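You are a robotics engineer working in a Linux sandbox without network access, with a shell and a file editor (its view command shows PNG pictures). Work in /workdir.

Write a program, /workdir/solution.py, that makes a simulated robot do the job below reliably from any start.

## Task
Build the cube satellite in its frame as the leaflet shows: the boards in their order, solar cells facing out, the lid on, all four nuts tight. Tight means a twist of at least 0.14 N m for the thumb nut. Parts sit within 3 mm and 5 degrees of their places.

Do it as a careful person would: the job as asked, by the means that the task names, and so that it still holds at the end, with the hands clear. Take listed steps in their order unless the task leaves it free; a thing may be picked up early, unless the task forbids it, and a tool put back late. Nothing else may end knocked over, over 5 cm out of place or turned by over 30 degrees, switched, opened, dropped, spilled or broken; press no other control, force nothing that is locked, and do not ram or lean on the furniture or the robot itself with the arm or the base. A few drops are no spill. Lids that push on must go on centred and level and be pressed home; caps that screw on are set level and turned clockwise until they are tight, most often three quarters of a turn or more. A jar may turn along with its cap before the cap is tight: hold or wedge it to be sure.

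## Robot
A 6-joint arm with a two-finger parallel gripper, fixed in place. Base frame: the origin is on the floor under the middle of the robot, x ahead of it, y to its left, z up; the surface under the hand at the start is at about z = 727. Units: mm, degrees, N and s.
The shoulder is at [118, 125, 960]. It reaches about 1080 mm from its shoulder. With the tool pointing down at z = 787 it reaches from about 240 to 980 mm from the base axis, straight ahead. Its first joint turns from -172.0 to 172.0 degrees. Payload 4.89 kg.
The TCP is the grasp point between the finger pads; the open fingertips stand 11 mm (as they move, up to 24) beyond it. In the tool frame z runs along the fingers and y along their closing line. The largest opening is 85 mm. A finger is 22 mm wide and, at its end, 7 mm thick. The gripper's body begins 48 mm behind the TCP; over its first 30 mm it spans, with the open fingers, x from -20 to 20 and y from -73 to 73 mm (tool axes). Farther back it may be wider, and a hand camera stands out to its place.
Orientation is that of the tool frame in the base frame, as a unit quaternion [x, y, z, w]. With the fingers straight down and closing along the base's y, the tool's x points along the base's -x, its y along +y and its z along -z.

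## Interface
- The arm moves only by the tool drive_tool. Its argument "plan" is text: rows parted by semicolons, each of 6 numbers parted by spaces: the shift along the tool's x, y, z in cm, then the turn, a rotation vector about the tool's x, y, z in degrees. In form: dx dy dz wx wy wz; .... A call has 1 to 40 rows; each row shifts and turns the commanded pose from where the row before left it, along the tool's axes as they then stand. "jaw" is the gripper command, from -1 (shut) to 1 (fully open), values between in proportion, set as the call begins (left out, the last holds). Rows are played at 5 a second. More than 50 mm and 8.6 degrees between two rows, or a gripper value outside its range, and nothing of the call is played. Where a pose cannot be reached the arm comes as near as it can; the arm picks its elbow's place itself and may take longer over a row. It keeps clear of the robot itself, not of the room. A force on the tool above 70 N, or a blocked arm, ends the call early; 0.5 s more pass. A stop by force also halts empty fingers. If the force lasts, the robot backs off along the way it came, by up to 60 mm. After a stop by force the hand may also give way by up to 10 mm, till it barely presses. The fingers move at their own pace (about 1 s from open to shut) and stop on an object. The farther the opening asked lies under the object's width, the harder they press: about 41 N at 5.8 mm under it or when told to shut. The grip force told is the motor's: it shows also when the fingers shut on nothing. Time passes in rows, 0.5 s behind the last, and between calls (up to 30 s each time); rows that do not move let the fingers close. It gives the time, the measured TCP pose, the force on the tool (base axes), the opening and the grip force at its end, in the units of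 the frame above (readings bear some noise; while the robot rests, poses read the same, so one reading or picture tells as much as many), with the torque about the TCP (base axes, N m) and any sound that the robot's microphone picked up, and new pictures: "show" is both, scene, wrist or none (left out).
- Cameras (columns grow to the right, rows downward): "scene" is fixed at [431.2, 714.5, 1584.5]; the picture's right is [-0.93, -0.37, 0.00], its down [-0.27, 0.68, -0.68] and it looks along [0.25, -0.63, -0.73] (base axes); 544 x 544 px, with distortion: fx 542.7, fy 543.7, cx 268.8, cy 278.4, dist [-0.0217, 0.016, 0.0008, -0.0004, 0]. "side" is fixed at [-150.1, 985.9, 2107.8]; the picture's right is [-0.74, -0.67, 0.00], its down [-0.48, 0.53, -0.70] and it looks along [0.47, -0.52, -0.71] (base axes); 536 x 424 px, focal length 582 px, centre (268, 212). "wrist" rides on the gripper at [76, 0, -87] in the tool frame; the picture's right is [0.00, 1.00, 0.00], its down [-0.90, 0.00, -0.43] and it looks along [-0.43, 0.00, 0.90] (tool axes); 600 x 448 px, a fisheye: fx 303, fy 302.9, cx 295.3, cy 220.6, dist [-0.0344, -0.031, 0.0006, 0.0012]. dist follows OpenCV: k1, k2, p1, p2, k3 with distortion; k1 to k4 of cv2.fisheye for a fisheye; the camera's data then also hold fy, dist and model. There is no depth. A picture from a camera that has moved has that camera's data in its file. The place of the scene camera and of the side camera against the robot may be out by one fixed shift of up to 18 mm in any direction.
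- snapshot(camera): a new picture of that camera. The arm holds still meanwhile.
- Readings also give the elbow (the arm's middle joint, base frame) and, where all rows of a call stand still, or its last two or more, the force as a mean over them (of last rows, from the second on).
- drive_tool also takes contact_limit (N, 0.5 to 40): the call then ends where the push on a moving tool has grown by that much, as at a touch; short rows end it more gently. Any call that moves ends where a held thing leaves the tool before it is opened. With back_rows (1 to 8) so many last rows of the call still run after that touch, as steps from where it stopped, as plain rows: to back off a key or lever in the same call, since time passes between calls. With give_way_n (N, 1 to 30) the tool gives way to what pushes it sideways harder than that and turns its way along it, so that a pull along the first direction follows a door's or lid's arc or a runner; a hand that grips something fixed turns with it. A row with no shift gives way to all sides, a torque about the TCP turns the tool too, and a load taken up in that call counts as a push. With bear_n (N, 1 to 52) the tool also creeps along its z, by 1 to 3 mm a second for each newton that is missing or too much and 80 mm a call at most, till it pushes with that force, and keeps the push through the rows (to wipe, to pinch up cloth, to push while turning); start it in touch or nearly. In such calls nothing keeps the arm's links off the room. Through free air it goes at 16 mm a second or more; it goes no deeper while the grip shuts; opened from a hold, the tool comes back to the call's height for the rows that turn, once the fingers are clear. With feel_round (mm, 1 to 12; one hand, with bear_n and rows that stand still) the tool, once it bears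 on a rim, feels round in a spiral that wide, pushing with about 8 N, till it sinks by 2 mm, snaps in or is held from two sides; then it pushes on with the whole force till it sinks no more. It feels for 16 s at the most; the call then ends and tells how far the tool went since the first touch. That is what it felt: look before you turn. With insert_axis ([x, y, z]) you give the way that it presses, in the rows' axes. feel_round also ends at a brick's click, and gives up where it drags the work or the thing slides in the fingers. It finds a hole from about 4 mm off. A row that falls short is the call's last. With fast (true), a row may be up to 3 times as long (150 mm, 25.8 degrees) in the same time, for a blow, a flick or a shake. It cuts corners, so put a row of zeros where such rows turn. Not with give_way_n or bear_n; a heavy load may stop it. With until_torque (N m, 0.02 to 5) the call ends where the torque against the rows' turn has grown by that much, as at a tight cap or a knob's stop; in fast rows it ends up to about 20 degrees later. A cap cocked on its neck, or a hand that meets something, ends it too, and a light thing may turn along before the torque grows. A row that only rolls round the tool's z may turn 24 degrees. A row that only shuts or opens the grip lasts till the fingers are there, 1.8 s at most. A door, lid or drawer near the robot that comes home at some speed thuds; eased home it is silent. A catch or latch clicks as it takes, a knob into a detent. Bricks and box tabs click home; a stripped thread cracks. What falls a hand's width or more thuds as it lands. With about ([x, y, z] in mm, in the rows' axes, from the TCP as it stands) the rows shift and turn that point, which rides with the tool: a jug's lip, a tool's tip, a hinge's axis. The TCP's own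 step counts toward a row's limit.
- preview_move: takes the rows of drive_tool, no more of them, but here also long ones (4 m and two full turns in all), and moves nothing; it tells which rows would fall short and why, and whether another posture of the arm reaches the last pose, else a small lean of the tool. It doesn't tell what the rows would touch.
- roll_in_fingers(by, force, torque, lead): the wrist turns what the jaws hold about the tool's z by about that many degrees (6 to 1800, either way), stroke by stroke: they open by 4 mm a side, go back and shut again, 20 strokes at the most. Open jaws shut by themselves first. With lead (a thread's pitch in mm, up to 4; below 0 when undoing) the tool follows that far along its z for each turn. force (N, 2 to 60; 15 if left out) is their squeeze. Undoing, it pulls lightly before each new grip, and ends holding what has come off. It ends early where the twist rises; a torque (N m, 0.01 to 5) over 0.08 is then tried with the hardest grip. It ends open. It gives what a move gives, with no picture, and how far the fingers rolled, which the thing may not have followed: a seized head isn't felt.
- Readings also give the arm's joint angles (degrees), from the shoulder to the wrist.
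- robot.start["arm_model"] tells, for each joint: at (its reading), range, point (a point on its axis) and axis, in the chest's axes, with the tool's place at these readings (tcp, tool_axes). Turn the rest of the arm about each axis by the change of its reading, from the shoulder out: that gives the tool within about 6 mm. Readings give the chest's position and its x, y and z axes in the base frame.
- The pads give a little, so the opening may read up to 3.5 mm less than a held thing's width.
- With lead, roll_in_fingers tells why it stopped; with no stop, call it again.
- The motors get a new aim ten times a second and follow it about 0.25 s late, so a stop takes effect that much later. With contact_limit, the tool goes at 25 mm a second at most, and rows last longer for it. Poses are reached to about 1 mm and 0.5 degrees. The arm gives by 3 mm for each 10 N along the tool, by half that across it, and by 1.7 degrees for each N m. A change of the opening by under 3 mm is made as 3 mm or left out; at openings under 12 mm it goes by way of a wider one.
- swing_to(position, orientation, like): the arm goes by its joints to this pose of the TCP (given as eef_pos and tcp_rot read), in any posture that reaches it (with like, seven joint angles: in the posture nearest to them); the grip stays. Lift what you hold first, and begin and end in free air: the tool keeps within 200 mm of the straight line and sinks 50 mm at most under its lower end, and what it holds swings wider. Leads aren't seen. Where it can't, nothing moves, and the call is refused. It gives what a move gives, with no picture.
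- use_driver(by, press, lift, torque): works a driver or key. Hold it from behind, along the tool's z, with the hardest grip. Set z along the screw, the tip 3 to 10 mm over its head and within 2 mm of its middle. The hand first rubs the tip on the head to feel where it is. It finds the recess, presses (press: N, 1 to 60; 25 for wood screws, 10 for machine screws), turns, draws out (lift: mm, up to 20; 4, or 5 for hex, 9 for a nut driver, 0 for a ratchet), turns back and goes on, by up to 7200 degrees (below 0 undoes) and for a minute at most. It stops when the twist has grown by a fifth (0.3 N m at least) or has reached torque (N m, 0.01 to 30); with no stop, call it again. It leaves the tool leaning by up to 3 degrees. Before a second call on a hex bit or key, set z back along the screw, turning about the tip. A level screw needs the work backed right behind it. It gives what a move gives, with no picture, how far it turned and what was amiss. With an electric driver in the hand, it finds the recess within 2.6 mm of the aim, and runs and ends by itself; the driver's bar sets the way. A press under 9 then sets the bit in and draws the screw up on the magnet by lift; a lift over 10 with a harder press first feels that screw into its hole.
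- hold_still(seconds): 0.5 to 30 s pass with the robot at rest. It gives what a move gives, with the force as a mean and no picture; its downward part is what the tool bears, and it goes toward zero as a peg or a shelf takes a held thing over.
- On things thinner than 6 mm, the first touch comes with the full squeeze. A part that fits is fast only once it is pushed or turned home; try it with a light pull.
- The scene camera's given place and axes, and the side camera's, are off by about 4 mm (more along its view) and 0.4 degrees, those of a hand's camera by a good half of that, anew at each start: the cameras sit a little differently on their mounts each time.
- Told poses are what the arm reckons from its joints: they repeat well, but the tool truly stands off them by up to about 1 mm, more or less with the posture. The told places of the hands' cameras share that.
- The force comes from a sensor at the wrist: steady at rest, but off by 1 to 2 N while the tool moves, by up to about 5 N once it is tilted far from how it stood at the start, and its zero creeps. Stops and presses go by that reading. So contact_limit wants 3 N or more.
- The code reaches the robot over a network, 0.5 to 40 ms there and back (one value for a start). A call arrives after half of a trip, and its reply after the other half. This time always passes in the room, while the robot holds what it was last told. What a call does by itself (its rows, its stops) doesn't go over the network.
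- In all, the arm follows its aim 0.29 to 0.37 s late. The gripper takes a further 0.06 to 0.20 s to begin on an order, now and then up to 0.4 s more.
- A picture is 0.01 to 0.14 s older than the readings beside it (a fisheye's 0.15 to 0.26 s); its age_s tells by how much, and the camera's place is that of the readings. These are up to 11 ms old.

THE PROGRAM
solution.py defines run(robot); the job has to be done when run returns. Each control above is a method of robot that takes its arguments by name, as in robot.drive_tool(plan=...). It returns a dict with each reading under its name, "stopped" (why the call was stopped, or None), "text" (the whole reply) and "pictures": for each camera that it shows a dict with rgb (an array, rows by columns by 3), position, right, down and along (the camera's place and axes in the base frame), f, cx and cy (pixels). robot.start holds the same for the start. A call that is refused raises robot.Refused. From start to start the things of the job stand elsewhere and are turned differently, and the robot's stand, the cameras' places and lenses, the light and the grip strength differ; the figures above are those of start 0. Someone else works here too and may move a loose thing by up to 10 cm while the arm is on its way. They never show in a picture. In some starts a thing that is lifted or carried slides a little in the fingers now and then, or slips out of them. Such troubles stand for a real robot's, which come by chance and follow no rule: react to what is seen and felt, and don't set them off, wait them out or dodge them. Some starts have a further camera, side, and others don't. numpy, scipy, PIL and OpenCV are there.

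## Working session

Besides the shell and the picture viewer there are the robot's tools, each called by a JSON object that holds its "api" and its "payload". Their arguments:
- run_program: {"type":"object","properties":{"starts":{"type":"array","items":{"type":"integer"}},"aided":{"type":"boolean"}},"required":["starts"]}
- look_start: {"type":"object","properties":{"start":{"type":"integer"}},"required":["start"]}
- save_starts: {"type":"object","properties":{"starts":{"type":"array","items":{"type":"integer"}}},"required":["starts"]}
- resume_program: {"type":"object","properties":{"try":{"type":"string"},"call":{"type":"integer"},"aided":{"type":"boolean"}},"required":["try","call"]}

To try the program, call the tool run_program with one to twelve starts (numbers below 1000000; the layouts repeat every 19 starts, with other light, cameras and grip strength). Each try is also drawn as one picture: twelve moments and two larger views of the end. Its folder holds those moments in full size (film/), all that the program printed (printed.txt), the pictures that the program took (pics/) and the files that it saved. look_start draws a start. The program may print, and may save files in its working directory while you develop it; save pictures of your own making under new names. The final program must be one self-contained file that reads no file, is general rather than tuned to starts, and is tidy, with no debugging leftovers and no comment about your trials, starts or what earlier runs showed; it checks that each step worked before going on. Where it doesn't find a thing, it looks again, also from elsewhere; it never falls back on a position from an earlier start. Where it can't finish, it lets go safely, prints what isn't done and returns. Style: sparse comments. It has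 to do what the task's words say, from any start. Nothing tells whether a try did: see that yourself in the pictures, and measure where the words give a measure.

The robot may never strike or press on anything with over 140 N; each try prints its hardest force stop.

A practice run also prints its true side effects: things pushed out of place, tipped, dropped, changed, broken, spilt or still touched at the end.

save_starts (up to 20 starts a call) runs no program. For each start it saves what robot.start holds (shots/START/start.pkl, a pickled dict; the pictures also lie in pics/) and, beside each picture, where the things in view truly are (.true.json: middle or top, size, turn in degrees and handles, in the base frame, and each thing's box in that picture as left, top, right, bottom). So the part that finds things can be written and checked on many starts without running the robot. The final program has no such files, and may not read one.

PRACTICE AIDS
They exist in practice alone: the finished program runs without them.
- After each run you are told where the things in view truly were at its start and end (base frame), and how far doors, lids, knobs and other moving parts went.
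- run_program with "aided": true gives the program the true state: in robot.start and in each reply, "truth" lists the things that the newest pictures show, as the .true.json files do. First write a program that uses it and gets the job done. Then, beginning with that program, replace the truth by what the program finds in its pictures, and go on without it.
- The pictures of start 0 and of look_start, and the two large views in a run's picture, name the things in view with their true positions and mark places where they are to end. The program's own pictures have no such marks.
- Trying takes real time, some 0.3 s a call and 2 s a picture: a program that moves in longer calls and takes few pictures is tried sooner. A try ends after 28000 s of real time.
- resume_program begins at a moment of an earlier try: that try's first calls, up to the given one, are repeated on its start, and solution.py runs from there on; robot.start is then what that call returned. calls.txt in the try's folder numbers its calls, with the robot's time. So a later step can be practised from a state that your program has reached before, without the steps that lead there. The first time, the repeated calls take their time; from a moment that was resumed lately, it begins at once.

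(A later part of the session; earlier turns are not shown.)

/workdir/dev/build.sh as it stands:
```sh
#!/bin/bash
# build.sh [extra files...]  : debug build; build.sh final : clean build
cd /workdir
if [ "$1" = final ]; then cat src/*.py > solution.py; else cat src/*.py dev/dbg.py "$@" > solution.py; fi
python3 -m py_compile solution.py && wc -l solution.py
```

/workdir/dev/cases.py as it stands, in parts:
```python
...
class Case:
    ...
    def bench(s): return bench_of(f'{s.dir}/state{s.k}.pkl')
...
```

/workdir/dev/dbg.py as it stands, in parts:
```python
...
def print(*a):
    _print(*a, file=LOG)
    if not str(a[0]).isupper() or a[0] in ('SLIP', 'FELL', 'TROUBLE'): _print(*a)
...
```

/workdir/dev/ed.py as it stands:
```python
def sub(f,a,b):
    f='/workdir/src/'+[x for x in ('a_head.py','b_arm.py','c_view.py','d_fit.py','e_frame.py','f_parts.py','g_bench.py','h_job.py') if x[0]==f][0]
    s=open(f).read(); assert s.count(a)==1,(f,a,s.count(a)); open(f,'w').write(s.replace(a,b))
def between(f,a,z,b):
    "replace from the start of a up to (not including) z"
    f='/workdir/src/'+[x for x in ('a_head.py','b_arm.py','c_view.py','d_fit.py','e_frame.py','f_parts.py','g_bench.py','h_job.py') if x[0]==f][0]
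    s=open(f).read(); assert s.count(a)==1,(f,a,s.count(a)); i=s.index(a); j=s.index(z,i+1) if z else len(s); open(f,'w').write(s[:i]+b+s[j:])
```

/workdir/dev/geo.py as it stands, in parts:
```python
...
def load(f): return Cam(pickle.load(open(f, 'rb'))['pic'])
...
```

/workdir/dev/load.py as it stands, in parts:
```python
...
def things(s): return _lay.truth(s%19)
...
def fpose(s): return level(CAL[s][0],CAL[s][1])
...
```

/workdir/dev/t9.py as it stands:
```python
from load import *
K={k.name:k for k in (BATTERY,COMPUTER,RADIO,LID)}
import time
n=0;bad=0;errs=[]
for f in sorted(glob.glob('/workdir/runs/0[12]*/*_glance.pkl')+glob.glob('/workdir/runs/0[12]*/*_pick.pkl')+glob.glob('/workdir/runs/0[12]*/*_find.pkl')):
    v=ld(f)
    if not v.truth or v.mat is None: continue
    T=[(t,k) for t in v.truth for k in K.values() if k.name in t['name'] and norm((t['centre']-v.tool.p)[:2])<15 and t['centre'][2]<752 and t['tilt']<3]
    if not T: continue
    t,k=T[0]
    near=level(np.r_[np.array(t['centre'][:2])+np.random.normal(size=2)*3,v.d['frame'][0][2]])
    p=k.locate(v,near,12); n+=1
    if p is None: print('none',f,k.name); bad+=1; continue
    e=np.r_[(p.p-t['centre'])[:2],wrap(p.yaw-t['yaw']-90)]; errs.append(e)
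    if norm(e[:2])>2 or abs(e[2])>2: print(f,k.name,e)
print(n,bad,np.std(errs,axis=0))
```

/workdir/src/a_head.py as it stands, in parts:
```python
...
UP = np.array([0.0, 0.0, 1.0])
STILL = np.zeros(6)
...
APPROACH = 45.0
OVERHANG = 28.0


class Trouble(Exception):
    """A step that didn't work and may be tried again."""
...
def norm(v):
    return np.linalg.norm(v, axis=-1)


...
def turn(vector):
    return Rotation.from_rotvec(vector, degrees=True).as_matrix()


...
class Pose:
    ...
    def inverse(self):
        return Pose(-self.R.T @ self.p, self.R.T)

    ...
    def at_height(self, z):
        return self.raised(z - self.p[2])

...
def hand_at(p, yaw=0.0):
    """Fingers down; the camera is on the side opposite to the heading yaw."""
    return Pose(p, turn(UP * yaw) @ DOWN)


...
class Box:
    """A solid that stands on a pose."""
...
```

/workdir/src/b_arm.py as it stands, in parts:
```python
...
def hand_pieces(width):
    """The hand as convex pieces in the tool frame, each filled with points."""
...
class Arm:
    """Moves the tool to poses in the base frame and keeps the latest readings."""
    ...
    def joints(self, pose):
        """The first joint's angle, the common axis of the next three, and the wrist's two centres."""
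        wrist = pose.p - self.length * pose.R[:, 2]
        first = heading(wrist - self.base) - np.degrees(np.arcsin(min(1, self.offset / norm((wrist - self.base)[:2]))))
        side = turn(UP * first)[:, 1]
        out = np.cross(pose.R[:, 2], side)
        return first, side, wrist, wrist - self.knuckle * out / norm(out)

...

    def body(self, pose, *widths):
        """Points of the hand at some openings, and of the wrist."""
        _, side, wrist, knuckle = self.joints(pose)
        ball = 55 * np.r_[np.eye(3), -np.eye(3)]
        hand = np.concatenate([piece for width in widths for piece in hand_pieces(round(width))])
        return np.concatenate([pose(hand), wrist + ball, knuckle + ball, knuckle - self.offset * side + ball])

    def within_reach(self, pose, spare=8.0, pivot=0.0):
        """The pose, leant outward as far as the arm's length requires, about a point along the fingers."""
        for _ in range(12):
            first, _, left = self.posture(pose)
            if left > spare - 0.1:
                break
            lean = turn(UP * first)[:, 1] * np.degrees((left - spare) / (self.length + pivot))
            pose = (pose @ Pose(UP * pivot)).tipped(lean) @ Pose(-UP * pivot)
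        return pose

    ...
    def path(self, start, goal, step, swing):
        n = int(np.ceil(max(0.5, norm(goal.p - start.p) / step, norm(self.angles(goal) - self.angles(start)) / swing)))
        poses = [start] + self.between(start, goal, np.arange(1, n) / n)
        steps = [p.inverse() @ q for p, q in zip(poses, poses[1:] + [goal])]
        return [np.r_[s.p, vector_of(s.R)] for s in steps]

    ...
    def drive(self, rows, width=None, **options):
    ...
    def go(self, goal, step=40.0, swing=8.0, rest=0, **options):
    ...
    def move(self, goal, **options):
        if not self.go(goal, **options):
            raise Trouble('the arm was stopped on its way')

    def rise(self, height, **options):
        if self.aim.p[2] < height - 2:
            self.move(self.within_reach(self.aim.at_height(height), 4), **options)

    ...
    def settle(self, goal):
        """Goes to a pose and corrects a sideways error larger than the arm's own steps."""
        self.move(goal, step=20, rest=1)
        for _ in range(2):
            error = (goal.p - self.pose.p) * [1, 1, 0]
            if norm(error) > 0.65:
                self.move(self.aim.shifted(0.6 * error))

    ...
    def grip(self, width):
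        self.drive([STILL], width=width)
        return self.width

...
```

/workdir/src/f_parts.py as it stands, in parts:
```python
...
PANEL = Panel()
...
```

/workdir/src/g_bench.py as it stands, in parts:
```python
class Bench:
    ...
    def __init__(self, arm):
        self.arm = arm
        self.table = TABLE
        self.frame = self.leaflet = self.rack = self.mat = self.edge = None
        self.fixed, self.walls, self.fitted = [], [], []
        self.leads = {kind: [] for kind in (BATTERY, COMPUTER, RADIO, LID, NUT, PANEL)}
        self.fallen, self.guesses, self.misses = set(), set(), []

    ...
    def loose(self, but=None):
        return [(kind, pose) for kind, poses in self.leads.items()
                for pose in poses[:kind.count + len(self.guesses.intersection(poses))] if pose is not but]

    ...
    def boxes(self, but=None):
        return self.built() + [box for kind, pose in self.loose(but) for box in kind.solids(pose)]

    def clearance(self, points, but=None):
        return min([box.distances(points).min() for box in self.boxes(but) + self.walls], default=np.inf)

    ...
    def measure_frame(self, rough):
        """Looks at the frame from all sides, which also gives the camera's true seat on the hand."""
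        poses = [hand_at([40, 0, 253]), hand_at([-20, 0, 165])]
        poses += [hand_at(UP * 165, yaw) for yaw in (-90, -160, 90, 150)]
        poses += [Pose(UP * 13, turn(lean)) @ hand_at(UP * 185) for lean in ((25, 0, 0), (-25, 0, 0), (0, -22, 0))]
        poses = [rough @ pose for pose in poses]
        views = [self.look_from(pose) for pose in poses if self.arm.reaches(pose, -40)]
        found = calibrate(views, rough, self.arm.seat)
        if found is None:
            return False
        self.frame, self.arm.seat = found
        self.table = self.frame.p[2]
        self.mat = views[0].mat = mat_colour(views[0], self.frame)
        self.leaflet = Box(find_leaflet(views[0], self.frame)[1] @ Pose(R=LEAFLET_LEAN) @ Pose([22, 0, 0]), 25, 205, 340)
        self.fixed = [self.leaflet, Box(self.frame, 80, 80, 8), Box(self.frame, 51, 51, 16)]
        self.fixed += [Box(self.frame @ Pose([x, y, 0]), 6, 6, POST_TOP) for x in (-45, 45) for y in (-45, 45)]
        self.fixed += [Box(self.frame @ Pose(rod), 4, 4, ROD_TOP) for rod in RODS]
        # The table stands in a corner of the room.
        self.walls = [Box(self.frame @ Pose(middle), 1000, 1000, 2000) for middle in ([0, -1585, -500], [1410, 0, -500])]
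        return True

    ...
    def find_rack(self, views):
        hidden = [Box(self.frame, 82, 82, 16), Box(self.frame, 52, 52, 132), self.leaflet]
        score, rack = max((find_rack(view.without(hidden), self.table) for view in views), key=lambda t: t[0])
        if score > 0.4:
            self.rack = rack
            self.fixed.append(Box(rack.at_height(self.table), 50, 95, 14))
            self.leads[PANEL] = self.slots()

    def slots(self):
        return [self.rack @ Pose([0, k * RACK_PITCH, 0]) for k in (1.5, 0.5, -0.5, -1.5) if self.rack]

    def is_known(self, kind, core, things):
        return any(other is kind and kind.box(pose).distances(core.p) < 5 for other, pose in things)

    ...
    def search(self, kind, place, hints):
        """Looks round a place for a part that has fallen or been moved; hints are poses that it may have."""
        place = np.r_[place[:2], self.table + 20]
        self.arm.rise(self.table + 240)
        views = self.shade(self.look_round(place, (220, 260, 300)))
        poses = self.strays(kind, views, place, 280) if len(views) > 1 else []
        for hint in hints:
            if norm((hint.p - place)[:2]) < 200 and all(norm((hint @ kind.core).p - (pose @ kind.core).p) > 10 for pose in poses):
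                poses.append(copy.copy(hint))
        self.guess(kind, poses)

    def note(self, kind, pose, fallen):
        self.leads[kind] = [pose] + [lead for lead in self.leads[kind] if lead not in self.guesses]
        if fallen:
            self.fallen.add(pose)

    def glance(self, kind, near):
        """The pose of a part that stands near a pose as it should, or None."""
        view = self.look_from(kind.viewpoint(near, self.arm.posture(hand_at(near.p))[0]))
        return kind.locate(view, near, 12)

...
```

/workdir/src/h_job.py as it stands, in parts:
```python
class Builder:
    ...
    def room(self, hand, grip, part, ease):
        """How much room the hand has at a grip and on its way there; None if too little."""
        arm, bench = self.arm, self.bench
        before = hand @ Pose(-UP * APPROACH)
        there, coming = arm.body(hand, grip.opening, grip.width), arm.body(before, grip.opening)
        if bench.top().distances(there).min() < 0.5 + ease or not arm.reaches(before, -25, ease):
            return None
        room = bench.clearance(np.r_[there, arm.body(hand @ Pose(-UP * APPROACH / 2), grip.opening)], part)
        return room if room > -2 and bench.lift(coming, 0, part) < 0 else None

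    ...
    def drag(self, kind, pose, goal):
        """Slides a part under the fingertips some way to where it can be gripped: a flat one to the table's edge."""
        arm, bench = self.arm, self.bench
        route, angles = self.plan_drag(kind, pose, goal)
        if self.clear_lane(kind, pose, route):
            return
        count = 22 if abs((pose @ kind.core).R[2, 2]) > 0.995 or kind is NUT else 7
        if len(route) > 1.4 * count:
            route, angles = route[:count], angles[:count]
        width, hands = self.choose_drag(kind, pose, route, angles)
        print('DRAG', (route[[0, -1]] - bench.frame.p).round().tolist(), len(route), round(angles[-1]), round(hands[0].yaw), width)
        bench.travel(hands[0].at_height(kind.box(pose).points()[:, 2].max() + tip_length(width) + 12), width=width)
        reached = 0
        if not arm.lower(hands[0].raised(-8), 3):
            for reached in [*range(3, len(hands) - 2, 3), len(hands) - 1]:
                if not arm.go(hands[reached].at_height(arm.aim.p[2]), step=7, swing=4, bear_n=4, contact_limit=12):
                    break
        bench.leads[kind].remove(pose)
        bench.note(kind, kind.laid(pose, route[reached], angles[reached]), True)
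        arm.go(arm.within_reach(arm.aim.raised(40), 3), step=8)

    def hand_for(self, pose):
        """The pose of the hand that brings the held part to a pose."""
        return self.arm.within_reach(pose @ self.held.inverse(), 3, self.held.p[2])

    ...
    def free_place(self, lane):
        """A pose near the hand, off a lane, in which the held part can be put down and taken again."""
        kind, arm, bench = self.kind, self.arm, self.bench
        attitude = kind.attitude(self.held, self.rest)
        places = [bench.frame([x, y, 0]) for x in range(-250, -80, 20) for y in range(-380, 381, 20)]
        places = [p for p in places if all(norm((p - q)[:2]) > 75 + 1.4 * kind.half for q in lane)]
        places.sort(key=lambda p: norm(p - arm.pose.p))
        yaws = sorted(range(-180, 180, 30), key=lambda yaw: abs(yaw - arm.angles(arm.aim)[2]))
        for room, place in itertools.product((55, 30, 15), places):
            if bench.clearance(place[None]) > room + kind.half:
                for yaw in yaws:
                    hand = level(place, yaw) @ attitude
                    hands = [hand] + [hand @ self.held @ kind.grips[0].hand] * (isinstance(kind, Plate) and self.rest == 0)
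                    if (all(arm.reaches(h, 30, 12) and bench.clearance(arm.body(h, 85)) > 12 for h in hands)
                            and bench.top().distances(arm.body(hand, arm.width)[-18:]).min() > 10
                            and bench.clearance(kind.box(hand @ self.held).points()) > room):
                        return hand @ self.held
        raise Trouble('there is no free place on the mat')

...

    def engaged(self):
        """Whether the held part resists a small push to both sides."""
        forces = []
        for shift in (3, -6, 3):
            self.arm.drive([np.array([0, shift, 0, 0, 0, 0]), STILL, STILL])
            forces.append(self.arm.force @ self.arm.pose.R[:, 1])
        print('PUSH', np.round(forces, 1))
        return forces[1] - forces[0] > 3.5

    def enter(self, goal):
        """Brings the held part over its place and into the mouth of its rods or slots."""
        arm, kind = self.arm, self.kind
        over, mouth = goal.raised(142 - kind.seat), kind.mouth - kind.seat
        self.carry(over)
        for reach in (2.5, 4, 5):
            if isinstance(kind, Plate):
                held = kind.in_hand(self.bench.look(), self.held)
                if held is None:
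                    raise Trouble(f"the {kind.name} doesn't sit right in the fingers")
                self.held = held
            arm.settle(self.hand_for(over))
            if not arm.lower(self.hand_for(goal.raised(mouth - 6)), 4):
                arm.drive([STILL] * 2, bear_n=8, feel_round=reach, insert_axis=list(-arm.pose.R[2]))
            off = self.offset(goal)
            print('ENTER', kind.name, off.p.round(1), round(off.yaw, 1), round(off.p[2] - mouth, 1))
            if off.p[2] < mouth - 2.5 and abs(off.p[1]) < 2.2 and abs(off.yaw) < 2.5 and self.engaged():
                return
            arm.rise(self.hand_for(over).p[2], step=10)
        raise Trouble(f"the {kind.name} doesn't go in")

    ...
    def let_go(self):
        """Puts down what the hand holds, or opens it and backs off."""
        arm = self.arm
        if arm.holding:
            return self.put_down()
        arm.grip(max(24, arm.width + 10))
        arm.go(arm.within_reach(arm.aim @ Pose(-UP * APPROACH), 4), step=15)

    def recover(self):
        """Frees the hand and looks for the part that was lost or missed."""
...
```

```bash
cd /workdir && cp -r src dev/src_old3 && cat > /tmp/e.py <<'E'
import sys; sys.path.insert(0,'dev')
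from ed import *
between('b','    def body(self, pose, *widths):','    def within_reach','''    def wrist(self, pose):
        """Points of the wrist's housings and of the forearm."""
        _, side, wrist, knuckle = self.joints(pose)
        end, out = knuckle - self.offset * side, (wrist - knuckle) / self.knuckle
        span = self.base - end
        forearm = turn(side * np.degrees(np.arccos(min(1, norm(span) / self.links)))) @ span / norm(span)
        tubes = ((wrist, pose.R[:, 2], out, -66, 40), (knuckle, out, side, -66, 60),
                 (end, side, out, -66, 90), (end, forearm, side, 70, 250))
        return np.concatenate([start + along * axis + HOUSING @ [across, np.cross(axis, across)]
                               for start, axis, across, *ends in tubes for along in np.linspace(*ends, 4)])

    def body(self, pose, *widths):
        """Points of the hand at some openings, and of the wrist."""
        hand = np.concatenate([piece for width in widths for piece in hand_pieces(round(width))])
        return np.r_[pose(hand), self.wrist(pose)]

''')
sub('a','''OVERHANG = 28.0
''','''OVERHANG = 28.0
HOUSING = 42 * np.array([(np.cos(a), np.sin(a)) for a in np.radians(range(0, 360, 45))])
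''')
sub('h','arm.body(hand, arm.width)[-18:]','arm.wrist(hand)')
sub('b','''        if not self.go(goal, **options):
            raise Trouble('the arm was stopped on its way')
''','''        """Goes to a pose through free air; where something is in the way it goes back."""
        start = self.aim
        if not self.go(goal, **options):
            self.go(start, step=20)
            raise Trouble('the arm was stopped on its way')
''')
sub('g','''        self.walls = [Box(self.frame @ Pose(middle), 1000, 1000, 2000) for middle in ([0, -1585, -500], [1410, 0, -500])]''',
'''        self.keep_out = [Box(self.frame @ Pose(middle), 1000, 1000, 2000) for middle in ([0, -1575, -500], [1410, 0, -500])]''')
sub('g','self.fixed, self.walls, self.fitted','self.fixed, self.keep_out, self.fitted')
sub('g','self.boxes(but) + self.walls','self.boxes(but) + self.keep_out')
sub('g','''            self.leads[PANEL] = self.slots()
''','''            self.keep_out += [Box(slot.at_height(self.table), 31, 7, 27) for slot in self.slots()]
            self.leads[PANEL] = self.slots()
''')
sub('g','''        self.arm.rise(self.table + 240)
        views''','''        for slot in self.slots() if kind is PANEL else []:
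            pose = None if self.is_known(kind, slot @ kind.core, self.loose()) else self.glance(kind, slot)
            if pose is not None:
                return self.note(kind, pose, False)
        self.arm.rise(self.table + 240)
        views''')
sub('h','''        room = bench.clearance(np.r_[there, arm.body(hand @ Pose(-UP * APPROACH / 2), grip.opening)], part)''',
'''        halfway = arm.body(hand @ Pose(-UP * APPROACH / 2), grip.opening)
        room = bench.clearance(np.r_[there, halfway, arm.wrist(before)], part)''')
sub('h','''                if not arm.go(hands[reached].at_height(arm.aim.p[2]), step=7, swing=4, bear_n=4, contact_limit=12):
                    break
''','''                free = arm.go(hands[reached].at_height(arm.aim.p[2]), step=7, swing=4, bear_n=4, contact_limit=12)
                if not free or arm.force[2] < 1:
                    break
''')
between('h','    def engaged(self):','    def enter','''    def engaged(self, unloaded):
        """Whether the held part resists a small push to either side."""
        arm, forces = self.arm, []
        for shift in np.array([1, -2, 1]) * (5 if self.kind is PANEL else 3):
            arm.drive([np.array([0, shift, 0, 0, 0, 0]), STILL, STILL])
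            forces.append((arm.force - unloaded) @ arm.pose.R[:, 1])
        print('PUSH', np.round(forces, 1))
        return min(-forces[0], forces[1]) > 1.1

''')
sub('h','''            arm.settle(self.hand_for(over))
''','''            arm.settle(self.hand_for(over))
            unloaded = arm.force
''')
sub('h','self.engaged():','self.engaged(unloaded):')
sub('h','''        arm.go(arm.within_reach(arm.aim @ Pose(-UP * APPROACH), 4), step=15)

    def recover''','''        back = arm.within_reach(arm.aim @ Pose(-UP * APPROACH), 4)
        if self.bench.clearance(arm.wrist(back)) > 0:
            arm.go(back, step=15)

    def recover''')
E
python3 /tmp/e.py && grep -n "walls" src/*.py dev/t9.py dev/t12.py; cat > /tmp/s.py <<'E'
import sys; sys.path.insert(0,'dev')
from load import *
import re,time
def arm_of(s):
    class R: pass
    r=R(); r.start=pickle.load(open(f'shots/{s}/start.pkl','rb')); return Arm(r)
for s in range(19):
    arm=arm_of(s); F=fpose(s); I=F.inverse()
    P=[I(np.array(t['centre'])) for t in things(s) if 'panel' in t['name']]
    p=min(P,key=lambda p:p[1]); 
    out=[]
    for yaw in (0,180):
        hand=F@hand_at(p+[0,0,34],yaw)
        out.append(I(arm.wrist(hand))[:,1].min().round())
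    hand=F@hand_at(p+[0,20,90],-90); out.append(I(arm.body(hand,85))[:,1].min().round())
    print(s,F.p.round(),p.round(),out)
t=time.time()
for i in range(1000): arm.body(hand,24)
print(time.time()-t)
E
python3 /tmp/s.py
```

```text
src/g_bench.py:117:        """A copy of a view without the table's rim and the walls, which are as pale as a panel's back."""
0 [814.  70. 726.] [ -79. -415.   50.] [np.float64(-539.0), np.float64(-539.0), np.float64(-523.0)]
1 [865. -30. 727.] [ -77. -415.   49.] [np.float64(-531.0), np.float64(-531.0), np.float64(-514.0)]
2 [815. -30. 726.] [ -80. -415.   50.] [np.float64(-522.0), np.float64(-522.0), np.float64(-505.0)]
3 [865.  70. 726.] [ -81. -415.   50.] [np.float64(-546.0), np.float64(-546.0), np.float64(-529.0)]
4 [815.  20. 726.] [ -79. -415.   50.] [np.float64(-531.0), np.float64(-531.0), np.float64(-515.0)]
5 [764. -31. 726.] [ -79. -414.   50.] [np.float64(-513.0), np.float64(-513.0), np.float64(-497.0)]
6 [915. -80. 726.] [ -80. -415.   50.] [np.float64(-528.0), np.float64(-528.0), np.float64(-511.0)]
7 [865. -80. 727.] [ -81. -415.   49.] [np.float64(-521.0), np.float64(-521.0), np.float64(-504.0)]
8 [764. 120. 726.] [ -78. -415.   50.] [np.float64(-542.0), np.float64(-542.0), np.float64(-526.0)]
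9 [766. 120. 727.] [ -81. -415.   49.] [np.float64(-541.0), np.float64(-541.0), np.float64(-525.0)]
10 [865.  20. 726.] [ -81. -415.   50.] [np.float64(-537.0), np.float64(-537.0), np.float64(-521.0)]
11 [865. -30. 726.] [ -80. -415.   50.] [np.float64(-529.0), np.float64(-529.0), np.float64(-512.0)]
12 [765. -30. 727.] [ -80. -415.   49.] [np.float64(-514.0), np.float64(-514.0), np.float64(-497.0)]
13 [815.  20. 726.] [ -80. -415.   50.] [np.float64(-530.0), np.float64(-530.0), np.float64(-514.0)]
14 [865. -30. 726.] [ -80. -415.   50.] [np.float64(-529.0), np.float64(-529.0), np.float64(-512.0)]
15 [915.  69. 727.] [ -81. -414.   49.] [np.float64(-550.0), np.float64(-550.0), np.float64(-533.0)]
16 [815.  70. 727.] [ -79. -415.   49.] [np.float64(-539.0), np.float64(-539.0), np.float64(-523.0)]
17 [915. -31. 727.] [ -80. -414.   49.] [np.float64(-535.0), np.float64(-535.0), np.float64(-518.0)]
18 [916.  19. 727.] [ -79. -414.   49.] [np.float64(-543.0), np.float64(-543.0), np.float64(-526.0)]
0.42219066619873047
```

```bash
cd /workdir && dev/build.sh
```

```text
1830 solution.py
```

{"api": "run_program", "payload": {"starts": [19,20,21,22,23,24,25,26,27,28,29,30]}}

```text
start 19: the program ran to its end; ended at 975 s after 562 calls; force stops 0; side effects: none; picture: runs/033_start19/film.png
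truly, at the start (base frame, mm): battery board middle [793.0, 205.0, 749.0], turned 92.0 degrees; computer board middle [755.0, 470.0, 747.0], turned -34.0 degrees; radio board middle [597.0, 307.0, 746.0], turned -148.0 degrees; solar panel middle [735.0, -205.0, 776.0], turned -180.0 degrees; solar panel middle [735.0, -251.0, 776.0], turned -180.0 degrees; solar panel middle [735.0, -299.0, 776.0], turned 180.0 degrees; solar panel middle [735.0, -345.0, 776.0], turned -180.0 degrees; antenna lid middle [610.0, -39.0, 735.0], turned -123.0 degrees; thumb nut middle [739.0, 305.0, 738.0], turned 60.0 degrees; thumb nut middle [630.0, 96.0, 738.0], turned 106.0 degrees; thumb nut middle [636.0, 210.0, 738.0], turned -179.0 degrees; thumb nut middle [784.0, -90.0, 738.0], turned -90.0 degrees
truly, at the end (base frame, mm): battery board middle [816.0, 70.0, 765.0], turned -90.0 degrees; computer board middle [815.0, 70.0, 787.0], turned -90.0 degrees; radio board middle [816.0, 70.0, 810.0], turned -90.0 degrees; solar panel middle [861.0, 70.0, 787.0], turned 90.0 degrees; solar panel middle [816.0, 116.0, 787.0], turned -180.0 degrees; solar panel middle [816.0, 23.0, 787.0], turned 0.0 degrees; solar panel middle [769.0, 70.0, 787.0], turned -90.0 degrees; antenna lid middle [816.0, 70.0, 841.0], turned -90.0 degrees; thumb nut middle [785.0, 94.0, 848.0], turned 22.0 degrees; thumb nut middle [785.0, 46.0, 848.0], turned 85.0 degrees; thumb nut middle [845.0, 100.0, 848.0], turned 158.0 degrees; thumb nut middle [845.0, 40.0, 848.0], turned -98.0 degrees; leaflet middle [1008.0, 77.0, 860.0], turned -87.0 degrees
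The satellite is built.

start 20: the program ran to its end; ended at 1012 s after 551 calls; force stops 0; side effects: none; picture: runs/033_start20/film.png
truly, at the start (base frame, mm): battery board middle [851.0, 287.0, 749.0], turned -40.0 degrees; computer board middle [828.0, 100.0, 747.0], turned 102.0 degrees; radio board middle [649.0, -80.0, 746.0], turned 1.0 degrees; solar panel middle [785.0, -305.0, 776.0], turned -180.0 degrees; solar panel middle [785.0, -351.0, 776.0], turned -180.0 degrees; solar panel middle [785.0, -399.0, 776.0], turned 180.0 degrees; solar panel middle [785.0, -445.0, 776.0], turned -180.0 degrees; antenna lid middle [815.0, -195.0, 735.0], turned -119.0 degrees; thumb nut middle [640.0, 132.0, 738.0], turned -72.0 degrees; thumb nut middle [914.0, 127.0, 738.0], turned 22.0 degrees; thumb nut middle [671.0, 195.0, 738.0], turned -134.0 degrees; thumb nut middle [733.0, -72.0, 738.0], turned 47.0 degrees
truly, at the end (base frame, mm): battery board middle [866.0, -30.0, 765.0], turned -90.0 degrees; computer board middle [865.0, -30.0, 787.0], turned -90.0 degrees; radio board middle [865.0, -30.0, 810.0], turned -90.0 degrees; solar panel middle [912.0, -30.0, 787.0], turned 90.0 degrees; solar panel middle [866.0, 17.0, 787.0], turned -180.0 degrees; solar panel middle [865.0, -77.0, 787.0], turned 0.0 degrees; solar panel middle [819.0, -29.0, 787.0], turned -90.0 degrees; antenna lid middle [865.0, -31.0, 841.0], turned -90.0 degrees; thumb nut middle [895.0, -60.0, 848.0], turned -98.0 degrees; thumb nut middle [835.0, -6.0, 848.0], turned -4.0 degrees; thumb nut middle [895.0, 0.0, 848.0], turned -156.0 degrees; thumb nut middle [835.0, -54.0, 848.0], turned 37.0 degrees; leaflet middle [1076.0, 5.0, 860.0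], turned -84.0 degrees
The satellite is built.

start 21: the program ran to its end; ended at 1336 s after 727 calls; force stops 0; side effects: none; picture: runs/033_start21/film.png
truly, at the start (base frame, mm): battery board middle [744.0, 362.0, 749.0], turned -143.0 degrees; computer board middle [601.0, 146.0, 747.0], turned -12.0 degrees; radio board middle [835.0, 84.0, 746.0], turned -87.0 degrees; solar panel middle [735.0, -305.0, 776.0], turned -180.0 degrees; solar panel middle [735.0, -351.0, 776.0], turned -180.0 degrees; solar panel middle [735.0, -399.0, 776.0], turned 180.0 degrees; solar panel middle [735.0, -445.0, 776.0], turned -180.0 degrees; antenna lid middle [827.0, -211.0, 735.0], turned 149.0 degrees; thumb nut middle [619.0, -13.0, 738.0], turned 73.0 degrees; thumb nut middle [692.0, 182.0, 738.0], turned -134.0 degrees; thumb nut middle [747.0, 193.0, 738.0], turned 135.0 degrees; thumb nut middle [570.0, -135.0, 738.0], turned 166.0 degrees
truly, at the end (base frame, mm): battery board middle [816.0, -30.0, 765.0], turned -90.0 degrees; computer board middle [815.0, -30.0, 787.0], turned -90.0 degrees; radio board middle [815.0, -30.0, 810.0], turned -90.0 degrees; solar panel middle [861.0, -31.0, 787.0], turned 90.0 degrees; solar panel middle [815.0, 17.0, 787.0], turned 0.0 degrees; solar panel middle [816.0, -77.0, 787.0], turned 0.0 degrees; solar panel middle [768.0, -30.0, 787.0], turned -90.0 degrees; antenna lid middle [815.0, -30.0, 841.0], turned -90.0 degrees; thumb nut middle [845.0, 0.0, 848.0], turned 71.0 degrees; thumb nut middle [785.0, -54.0, 848.0], turned -153.0 degrees; thumb nut middle [785.0, -6.0, 848.0], turned 115.0 degrees; thumb nut middle [845.0, -60.0, 848.0], turned 175.0 degrees; leaflet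 middle [1042.0, 32.0, 860.0], turned -93.0 degrees
Trouble: a part slipped out of the fingers.
Trouble: a part slipped out of the fingers.
Trouble: the solar panel doesn't go in.
The satellite is built.

start 22: the program ran to its end; ended at 997 s after 566 calls; force stops 0; side effects: none; picture: runs/033_start22/film.png
truly, at the start (base frame, mm): battery board middle [973.0, 320.0, 749.0], turned -38.0 degrees; computer board middle [843.0, 372.0, 747.0], turned 96.0 degrees; radio board middle [615.0, 247.0, 746.0], turned 130.0 degrees; solar panel middle [785.0, -205.0, 776.0], turned 180.0 degrees; solar panel middle [785.0, -251.0, 776.0], turned 180.0 degrees; solar panel middle [785.0, -299.0, 776.0], turned 180.0 degrees; solar panel middle [785.0, -345.0, 776.0], turned 180.0 degrees; antenna lid middle [664.0, -57.0, 735.0], turned -7.0 degrees; thumb nut middle [714.0, 293.0, 738.0], turned 143.0 degrees; thumb nut middle [894.0, 210.0, 738.0], turned -119.0 degrees; thumb nut middle [706.0, 164.0, 738.0], turned 147.0 degrees; thumb nut middle [787.0, 190.0, 738.0], turned 145.0 degrees
truly, at the end (base frame, mm): battery board middle [865.0, 69.0, 765.0], turned -90.0 degrees; computer board middle [866.0, 70.0, 787.0], turned -90.0 degrees; radio board middle [865.0, 69.0, 810.0], turned -90.0 degrees; solar panel middle [911.0, 70.0, 787.0], turned 90.0 degrees; solar panel middle [866.0, 116.0, 787.0], turned 180.0 degrees; solar panel middle [865.0, 23.0, 787.0], turned 0.0 degrees; solar panel middle [819.0, 69.0, 787.0], turned -90.0 degrees; antenna lid middle [865.0, 70.0, 841.0], turned -90.0 degrees; thumb nut middle [895.0, 100.0, 848.0], turned 108.0 degrees; thumb nut middle [835.0, 94.0, 848.0], turned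 -143.0 degrees; thumb nut middle [835.0, 46.0, 848.0], turned 122.0 degrees; thumb nut middle [895.0, 40.0, 848.0], turned 122.0 degrees; leaflet middle [1075.0, -43.0, 860.0], turned -93.0 degrees
The satellite is built.

start 23: the program ran to its end; ended at 1017 s after 571 calls; force stops 0; side effects: none; picture: runs/033_start23/film.png
truly, at the start (base frame, mm): battery board middle [838.0, 143.0, 749.0], turned -177.0 degrees; computer board middle [924.0, 312.0, 747.0], turned -19.0 degrees; radio board middle [759.0, 251.0, 746.0], turned -69.0 degrees; solar panel middle [735.0, -255.0, 776.0], turned -180.0 degrees; solar panel middle [735.0, -301.0, 776.0], turned -180.0 degrees; solar panel middle [735.0, -349.0, 776.0], turned 180.0 degrees; solar panel middle [735.0, -395.0, 776.0], turned -180.0 degrees; antenna lid middle [619.0, -99.0, 735.0], turned -150.0 degrees; thumb nut middle [687.0, 365.0, 738.0], turned -95.0 degrees; thumb nut middle [567.0, 59.0, 738.0], turned 138.0 degrees; thumb nut middle [590.0, 269.0, 738.0], turned 69.0 degrees; thumb nut middle [663.0, 93.0, 738.0], turned -6.0 degrees
truly, at the end (base frame, mm): battery board middle [815.0, 20.0, 765.0], turned -90.0 degrees; computer board middle [815.0, 20.0, 787.0], turned -90.0 degrees; radio board middle [815.0, 19.0, 810.0], turned -90.0 degrees; solar panel middle [861.0, 20.0, 787.0], turned 90.0 degrees; solar panel middle [815.0, 66.0, 787.0], turned -180.0 degrees; solar panel middle [815.0, -27.0, 787.0], turned 0.0 degrees; solar panel middle [769.0, 20.0, 787.0], turned -90.0 degrees; antenna lid middle [815.0, 20.0, 841.0], turned -90.0 degrees; thumb nut middle [785.0, 44.0, 848.0], turned -129.0 degrees; thumb nut middle [845.0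, -10.0, 848.0], turned 134.0 degrees; thumb nut middle [845.0, 50.0, 848.0], turned 35.0 degrees; thumb nut middle [785.0, -4.0, 848.0], turned -25.0 degrees; leaflet middle [1018.0, 15.0, 860.0], turned -90.0 degrees
The satellite is built.

start 24: the program ran to its end; ended at 1282 s after 714 calls; force stops 0; side effects: none; picture: runs/033_start24/film.png
truly, at the start (base frame, mm): battery board middle [599.0, 84.0, 749.0], turned 44.0 degrees; computer board middle [785.0, 256.0, 747.0], turned 109.0 degrees; radio board middle [775.0, 123.0, 746.0], turned -157.0 degrees; solar panel middle [685.0, -305.0, 776.0], turned -180.0 degrees; solar panel middle [685.0, -351.0, 776.0], turned -180.0 degrees; solar panel middle [685.0, -399.0, 776.0], turned 180.0 degrees; solar panel middle [685.0, -445.0, 776.0], turned -180.0 degrees; antenna lid middle [765.0, -191.0, 735.0], turned 104.0 degrees; thumb nut middle [667.0, -169.0, 738.0], turned -105.0 degrees; thumb nut middle [495.0, 199.0, 738.0], turned 18.0 degrees; thumb nut middle [619.0, -49.0, 738.0], turned -124.0 degrees; thumb nut middle [478.0, -111.0, 738.0], turned -41.0 degrees
truly, at the end (base frame, mm): battery board middle [765.0, -30.0, 765.0], turned -90.0 degrees; computer board middle [766.0, -30.0, 787.0], turned -90.0 degrees; radio board middle [766.0, -30.0, 810.0], turned -90.0 degrees; solar panel middle [812.0, -31.0, 787.0], turned 90.0 degrees; solar panel middle [765.0, 16.0, 787.0], turned 180.0 degrees; solar panel middle [765.0, -77.0, 787.0], turned 0.0 degrees; solar panel middle [719.0, -30.0, 787.0], turned -90.0 degrees; antenna lid middle [765.0, -30.0, 841.0], turned -90.0 degrees; thumb nut middle [795.0, -60.0, 848.0], turned -96.0 degrees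; thumb nut middle [735.0, -6.0, 848.0], turned -18.0 degrees; thumb nut middle [735.0, -54.0, 848.0], turned -126.0 degrees; thumb nut middle [795.0, 0.0, 848.0], turned -30.0 degrees; leaflet middle [973.0, 54.0, 860.0], turned -89.0 degrees
Trouble: a part slipped out of the fingers.
Trouble: the lid isn't gripped right.
The satellite is built.

start 25: the program ran to its end; ended at 996 s after 550 calls; force stops 0; side effects: none; picture: runs/033_start25/film.png
truly, at the start (base frame, mm): battery board middle [680.0, -125.0, 749.0], turned -100.0 degrees; computer board middle [921.0, 87.0, 747.0], turned 110.0 degrees; radio board middle [731.0, 139.0, 746.0], turned -101.0 degrees; solar panel middle [835.0, -355.0, 776.0], turned 180.0 degrees; solar panel middle [835.0, -401.0, 776.0], turned 180.0 degrees; solar panel middle [835.0, -449.0, 776.0], turned 180.0 degrees; solar panel middle [835.0, -495.0, 776.0], turned 180.0 degrees; antenna lid middle [849.0, -243.0, 735.0], turned 87.0 degrees; thumb nut middle [836.0, 92.0, 738.0], turned -21.0 degrees; thumb nut middle [785.0, -129.0, 738.0], turned -163.0 degrees; thumb nut middle [785.0, 23.0, 738.0], turned -92.0 degrees; thumb nut middle [900.0, 213.0, 738.0], turned -6.0 degrees
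truly, at the end (base frame, mm): battery board middle [916.0, -80.0, 765.0], turned -90.0 degrees; computer board middle [915.0, -80.0, 787.0], turned -90.0 degrees; radio board middle [916.0, -80.0, 810.0], turned -90.0 degrees; solar panel middle [961.0, -80.0, 787.0], turned 90.0 degrees; solar panel middle [916.0, -34.0, 787.0], turned 180.0 degrees; solar panel middle [915.0, -127.0, 787.0], turned 0.0 degrees; solar panel middle [869.0, -81.0, 787.0], turned -90.0 degrees; antenna lid middle [914.0, -80.0, 841.0], turned -90.0 degrees; thumb nut middle [945.0, -110.0, 848.0], turned -46.0 degrees; thumb nut middle [885.0, -104.0, 848.0], turned -172.0 degrees; thumb nut middle [945.0, -50.0, 848.0], turned -99.0 degrees; thumb nut middle [885.0, -56.0, 848.0], turned -27.0 degrees; leaflet middle [1111.0, -157.0, 860.0], turned -91.0 degrees
The satellite is built.

start 26: the program ran to its end; ended at 953 s after 544 calls; force stops 0; side effects: none; picture: runs/033_start26/film.png
truly, at the start (base frame, mm): battery board middle [895.0, 144.0, 749.0], turned 7.0 degrees; computer board middle [695.0, 219.0, 747.0], turned 82.0 degrees; radio board middle [613.0, -144.0, 746.0], turned 103.0 degrees; solar panel middle [785.0, -355.0, 776.0], turned -180.0 degrees; solar panel middle [785.0, -401.0, 776.0], turned -180.0 degrees; solar panel middle [785.0, -449.0, 776.0], turned 180.0 degrees; solar panel middle [785.0, -495.0, 776.0], turned -180.0 degrees; antenna lid middle [693.0, 37.0, 735.0], turned -41.0 degrees; thumb nut middle [933.0, 67.0, 738.0], turned -42.0 degrees; thumb nut middle [729.0, -256.0, 738.0], turned -93.0 degrees; thumb nut middle [733.0, -186.0, 738.0], turned -21.0 degrees; thumb nut middle [821.0, -238.0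, 738.0], turned 122.0 degrees
truly, at the end (base frame, mm): battery board middle [866.0, -79.0, 765.0], turned -90.0 degrees; computer board middle [865.0, -81.0, 787.0], turned -90.0 degrees; radio board middle [865.0, -81.0, 810.0], turned -90.0 degrees; solar panel middle [911.0, -79.0, 787.0], turned 90.0 degrees; solar panel middle [866.0, -33.0, 787.0], turned -180.0 degrees; solar panel middle [865.0, -126.0, 787.0], turned 0.0 degrees; solar panel middle [818.0, -80.0, 787.0], turned -90.0 degrees; antenna lid middle [865.0, -81.0, 841.0], turned -90.0 degrees; thumb nut middle [835.0, -56.0, 848.0], turned -66.0 degrees; thumb nut middle [895.0, -110.0, 848.0], turned -86.0 degrees; thumb nut middle [835.0, -104.0, 848.0], turned -13.0 degrees; thumb nut middle [895.0, -50.0, 848.0], turned 131.0 degrees; leaflet middle [1092.0, -192.0, 860.0], turned -97.0 degrees
The satellite is built.

start 27: the program ran to its end; ended at 972 s after 570 calls; force stops 0; side effects: none; picture: runs/033_start27/film.png
truly, at the start (base frame, mm): battery board middle [676.0, 550.0, 749.0], turned 114.0 degrees; computer board middle [603.0, 387.0, 747.0], turned -95.0 degrees; radio board middle [672.0, 271.0, 746.0], turned -89.0 degrees; solar panel middle [685.0, -155.0, 776.0], turned -180.0 degrees; solar panel middle [685.0, -201.0, 776.0], turned -180.0 degrees; solar panel middle [685.0, -249.0, 776.0], turned 180.0 degrees; solar panel middle [685.0, -295.0, 776.0], turned -180.0 degrees; antenna lid middle [543.0, -45.0, 735.0], turned 83.0 degrees; thumb nut middle [584.0, 160.0, 738.0], turned -39.0 degrees; thumb nut middle [851.0, 312.0, 738.0], turned 91.0 degrees; thumb nut middle [635.0, -34.0, 738.0], turned -152.0 degrees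; thumb nut middle [626.0, 169.0, 738.0], turned 154.0 degrees
truly, at the end (base frame, mm): battery board middle [766.0, 120.0, 765.0], turned -90.0 degrees; computer board middle [765.0, 120.0, 787.0], turned -90.0 degrees; radio board middle [766.0, 120.0, 810.0], turned -90.0 degrees; solar panel middle [811.0, 120.0, 787.0], turned 90.0 degrees; solar panel middle [765.0, 167.0, 787.0], turned -180.0 degrees; solar panel middle [766.0, 74.0, 787.0], turned 0.0 degrees; solar panel middle [719.0, 120.0, 787.0], turned -90.0 degrees; antenna lid middle [765.0, 120.0, 841.0], turned -90.0 degrees; thumb nut middle [735.0, 96.0, 848.0], turned -62.0 degrees; thumb nut middle [735.0, 144.0, 848.0], turned 49.0 degrees; thumb nut middle [795.0, 150.0, 848.0], turned -161.0 degrees; thumb nut middle [795.0, 90.0, 848.0], turned 131.0 degrees; leaflet middle [949.0, 43.0, 860.0], turned -88.0 degrees
The satellite is built.

start 28: the program ran to its end; ended at 951 s after 549 calls; force stops 0; side effects: none; picture: runs/033_start28/film.png
truly, at the start (base frame, mm): battery board middle [746.0, 344.0, 749.0], turned -116.0 degrees; computer board middle [603.0, 509.0, 747.0], turned -147.0 degrees; radio board middle [627.0, 234.0, 746.0], turned 90.0 degrees; solar panel middle [685.0, -155.0, 776.0], turned 180.0 degrees; solar panel middle [685.0, -201.0, 776.0], turned 180.0 degrees; solar panel middle [685.0, -249.0, 776.0], turned 180.0 degrees; solar panel middle [685.0, -295.0, 776.0], turned 180.0 degrees; antenna lid middle [672.0, -62.0, 735.0], turned -108.0 degrees; thumb nut middle [648.0, 42.0, 738.0], turned 33.0 degrees; thumb nut middle [700.0, 213.0, 738.0], turned -100.0 degrees; thumb nut middle [587.0, 138.0, 738.0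], turned -18.0 degrees; thumb nut middle [551.0, -65.0, 738.0], turned 156.0 degrees
truly, at the end (base frame, mm): battery board middle [765.0, 120.0, 765.0], turned -90.0 degrees; computer board middle [766.0, 120.0, 787.0], turned -90.0 degrees; radio board middle [766.0, 120.0, 810.0], turned -90.0 degrees; solar panel middle [811.0, 120.0, 787.0], turned 90.0 degrees; solar panel middle [765.0, 166.0, 787.0], turned 180.0 degrees; solar panel middle [765.0, 73.0, 787.0], turned 0.0 degrees; solar panel middle [718.0, 120.0, 787.0], turned -90.0 degrees; antenna lid middle [764.0, 120.0, 841.0], turned -90.0 degrees; thumb nut middle [795.0, 90.0, 848.0], turned 31.0 degrees; thumb nut middle [735.0, 144.0, 848.0], turned 148.0 degrees; thumb nut middle [795.0, 150.0, 848.0], turned -35.0 degrees; thumb nut middle [735.0, 96.0, 848.0], turned 168.0 degrees; leaflet middle [952.0, 118.0, 860.0], turned -83.0 degrees
The satellite is built.

start 29: the program ran to its end; ended at 998 s after 562 calls; force stops 0; side effects: none; picture: runs/033_start29/film.png
truly, at the start (base frame, mm): battery board middle [712.0, 202.0, 749.0], turned -97.0 degrees; computer board middle [670.0, 382.0, 747.0], turned -138.0 degrees; radio board middle [849.0, 199.0, 746.0], turned -161.0 degrees; solar panel middle [785.0, -255.0, 776.0], turned -180.0 degrees; solar panel middle [785.0, -301.0, 776.0], turned -180.0 degrees; solar panel middle [785.0, -349.0, 776.0], turned 180.0 degrees; solar panel middle [785.0, -395.0, 776.0], turned -180.0 degrees; antenna lid middle [651.0, -243.0, 735.0], turned -169.0 degrees; thumb nut middle [896.0, 389.0, 738.0], turned 126.0 degrees; thumb nut middle [744.0, 121.0, 738.0], turned 159.0 degrees; thumb nut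 middle [726.0, 18.0, 738.0], turned 131.0 degrees; thumb nut middle [871.0, -188.0, 738.0], turned 21.0 degrees
truly, at the end (base frame, mm): battery board middle [866.0, 20.0, 765.0], turned -90.0 degrees; computer board middle [866.0, 20.0, 787.0], turned -90.0 degrees; radio board middle [865.0, 20.0, 810.0], turned -90.0 degrees; solar panel middle [912.0, 21.0, 787.0], turned 90.0 degrees; solar panel middle [866.0, 66.0, 787.0], turned 180.0 degrees; solar panel middle [865.0, -26.0, 787.0], turned 0.0 degrees; solar panel middle [819.0, 20.0, 787.0], turned -90.0 degrees; antenna lid middle [865.0, 21.0, 841.0], turned -90.0 degrees; thumb nut middle [835.0, 44.0, 848.0], turned 73.0 degrees; thumb nut middle [895.0, -10.0, 848.0], turned 136.0 degrees; thumb nut middle [895.0, 50.0, 848.0], turned 126.0 degrees; thumb nut middle [835.0, -4.0, 848.0], turned 16.0 degrees; leaflet middle [1046.0, 115.0, 860.0], turned -82.0 degrees
The satellite is built.

start 30: the program ran to its end; ended at 1033 s after 573 calls; force stops 0; side effects: none; picture: runs/033_start30/film.png
truly, at the start (base frame, mm): battery board middle [814.0, 173.0, 749.0], turned -38.0 degrees; computer board middle [865.0, 329.0, 747.0], turned 62.0 degrees; radio board middle [655.0, 85.0, 746.0], turned 108.0 degrees; solar panel middle [785.0, -305.0, 776.0], turned -180.0 degrees; solar panel middle [785.0, -351.0, 776.0], turned -180.0 degrees; solar panel middle [785.0, -399.0, 776.0], turned 180.0 degrees; solar panel middle [785.0, -445.0, 776.0], turned -180.0 degrees; antenna lid middle [806.0, -199.0, 735.0], turned 94.0 degrees; thumb nut middle [742.0, 290.0, 738.0], turned 40.0 degrees; thumb nut middle [694.0, -174.0, 738.0], turned 173.0 degrees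; thumb nut middle [572.0, 199.0, 738.0], turned -65.0 degrees; thumb nut middle [691.0, -123.0, 738.0], turned 173.0 degrees
truly, at the end (base frame, mm): battery board middle [865.0, -30.0, 765.0], turned -90.0 degrees; computer board middle [865.0, -30.0, 787.0], turned -90.0 degrees; radio board middle [865.0, -30.0, 810.0], turned -90.0 degrees; solar panel middle [911.0, -30.0, 787.0], turned 90.0 degrees; solar panel middle [865.0, 17.0, 787.0], turned -180.0 degrees; solar panel middle [865.0, -77.0, 787.0], turned 0.0 degrees; solar panel middle [818.0, -30.0, 787.0], turned -90.0 degrees; antenna lid middle [864.0, -30.0, 841.0], turned -90.0 degrees; thumb nut middle [835.0, -6.0, 848.0], turned 1.0 degrees; thumb nut middle [895.0, -60.0, 848.0], turned 180.0 degrees; thumb nut middle [835.0, -54.0, 848.0], turned -88.0 degrees; thumb nut middle [895.0, 0.0, 848.0], turned -177.0 degrees; leaflet middle [1072.0, 106.0, 860.0], turned -92.0 degrees
Trouble: the radio board isn't gripped right.
The satellite is built.
```

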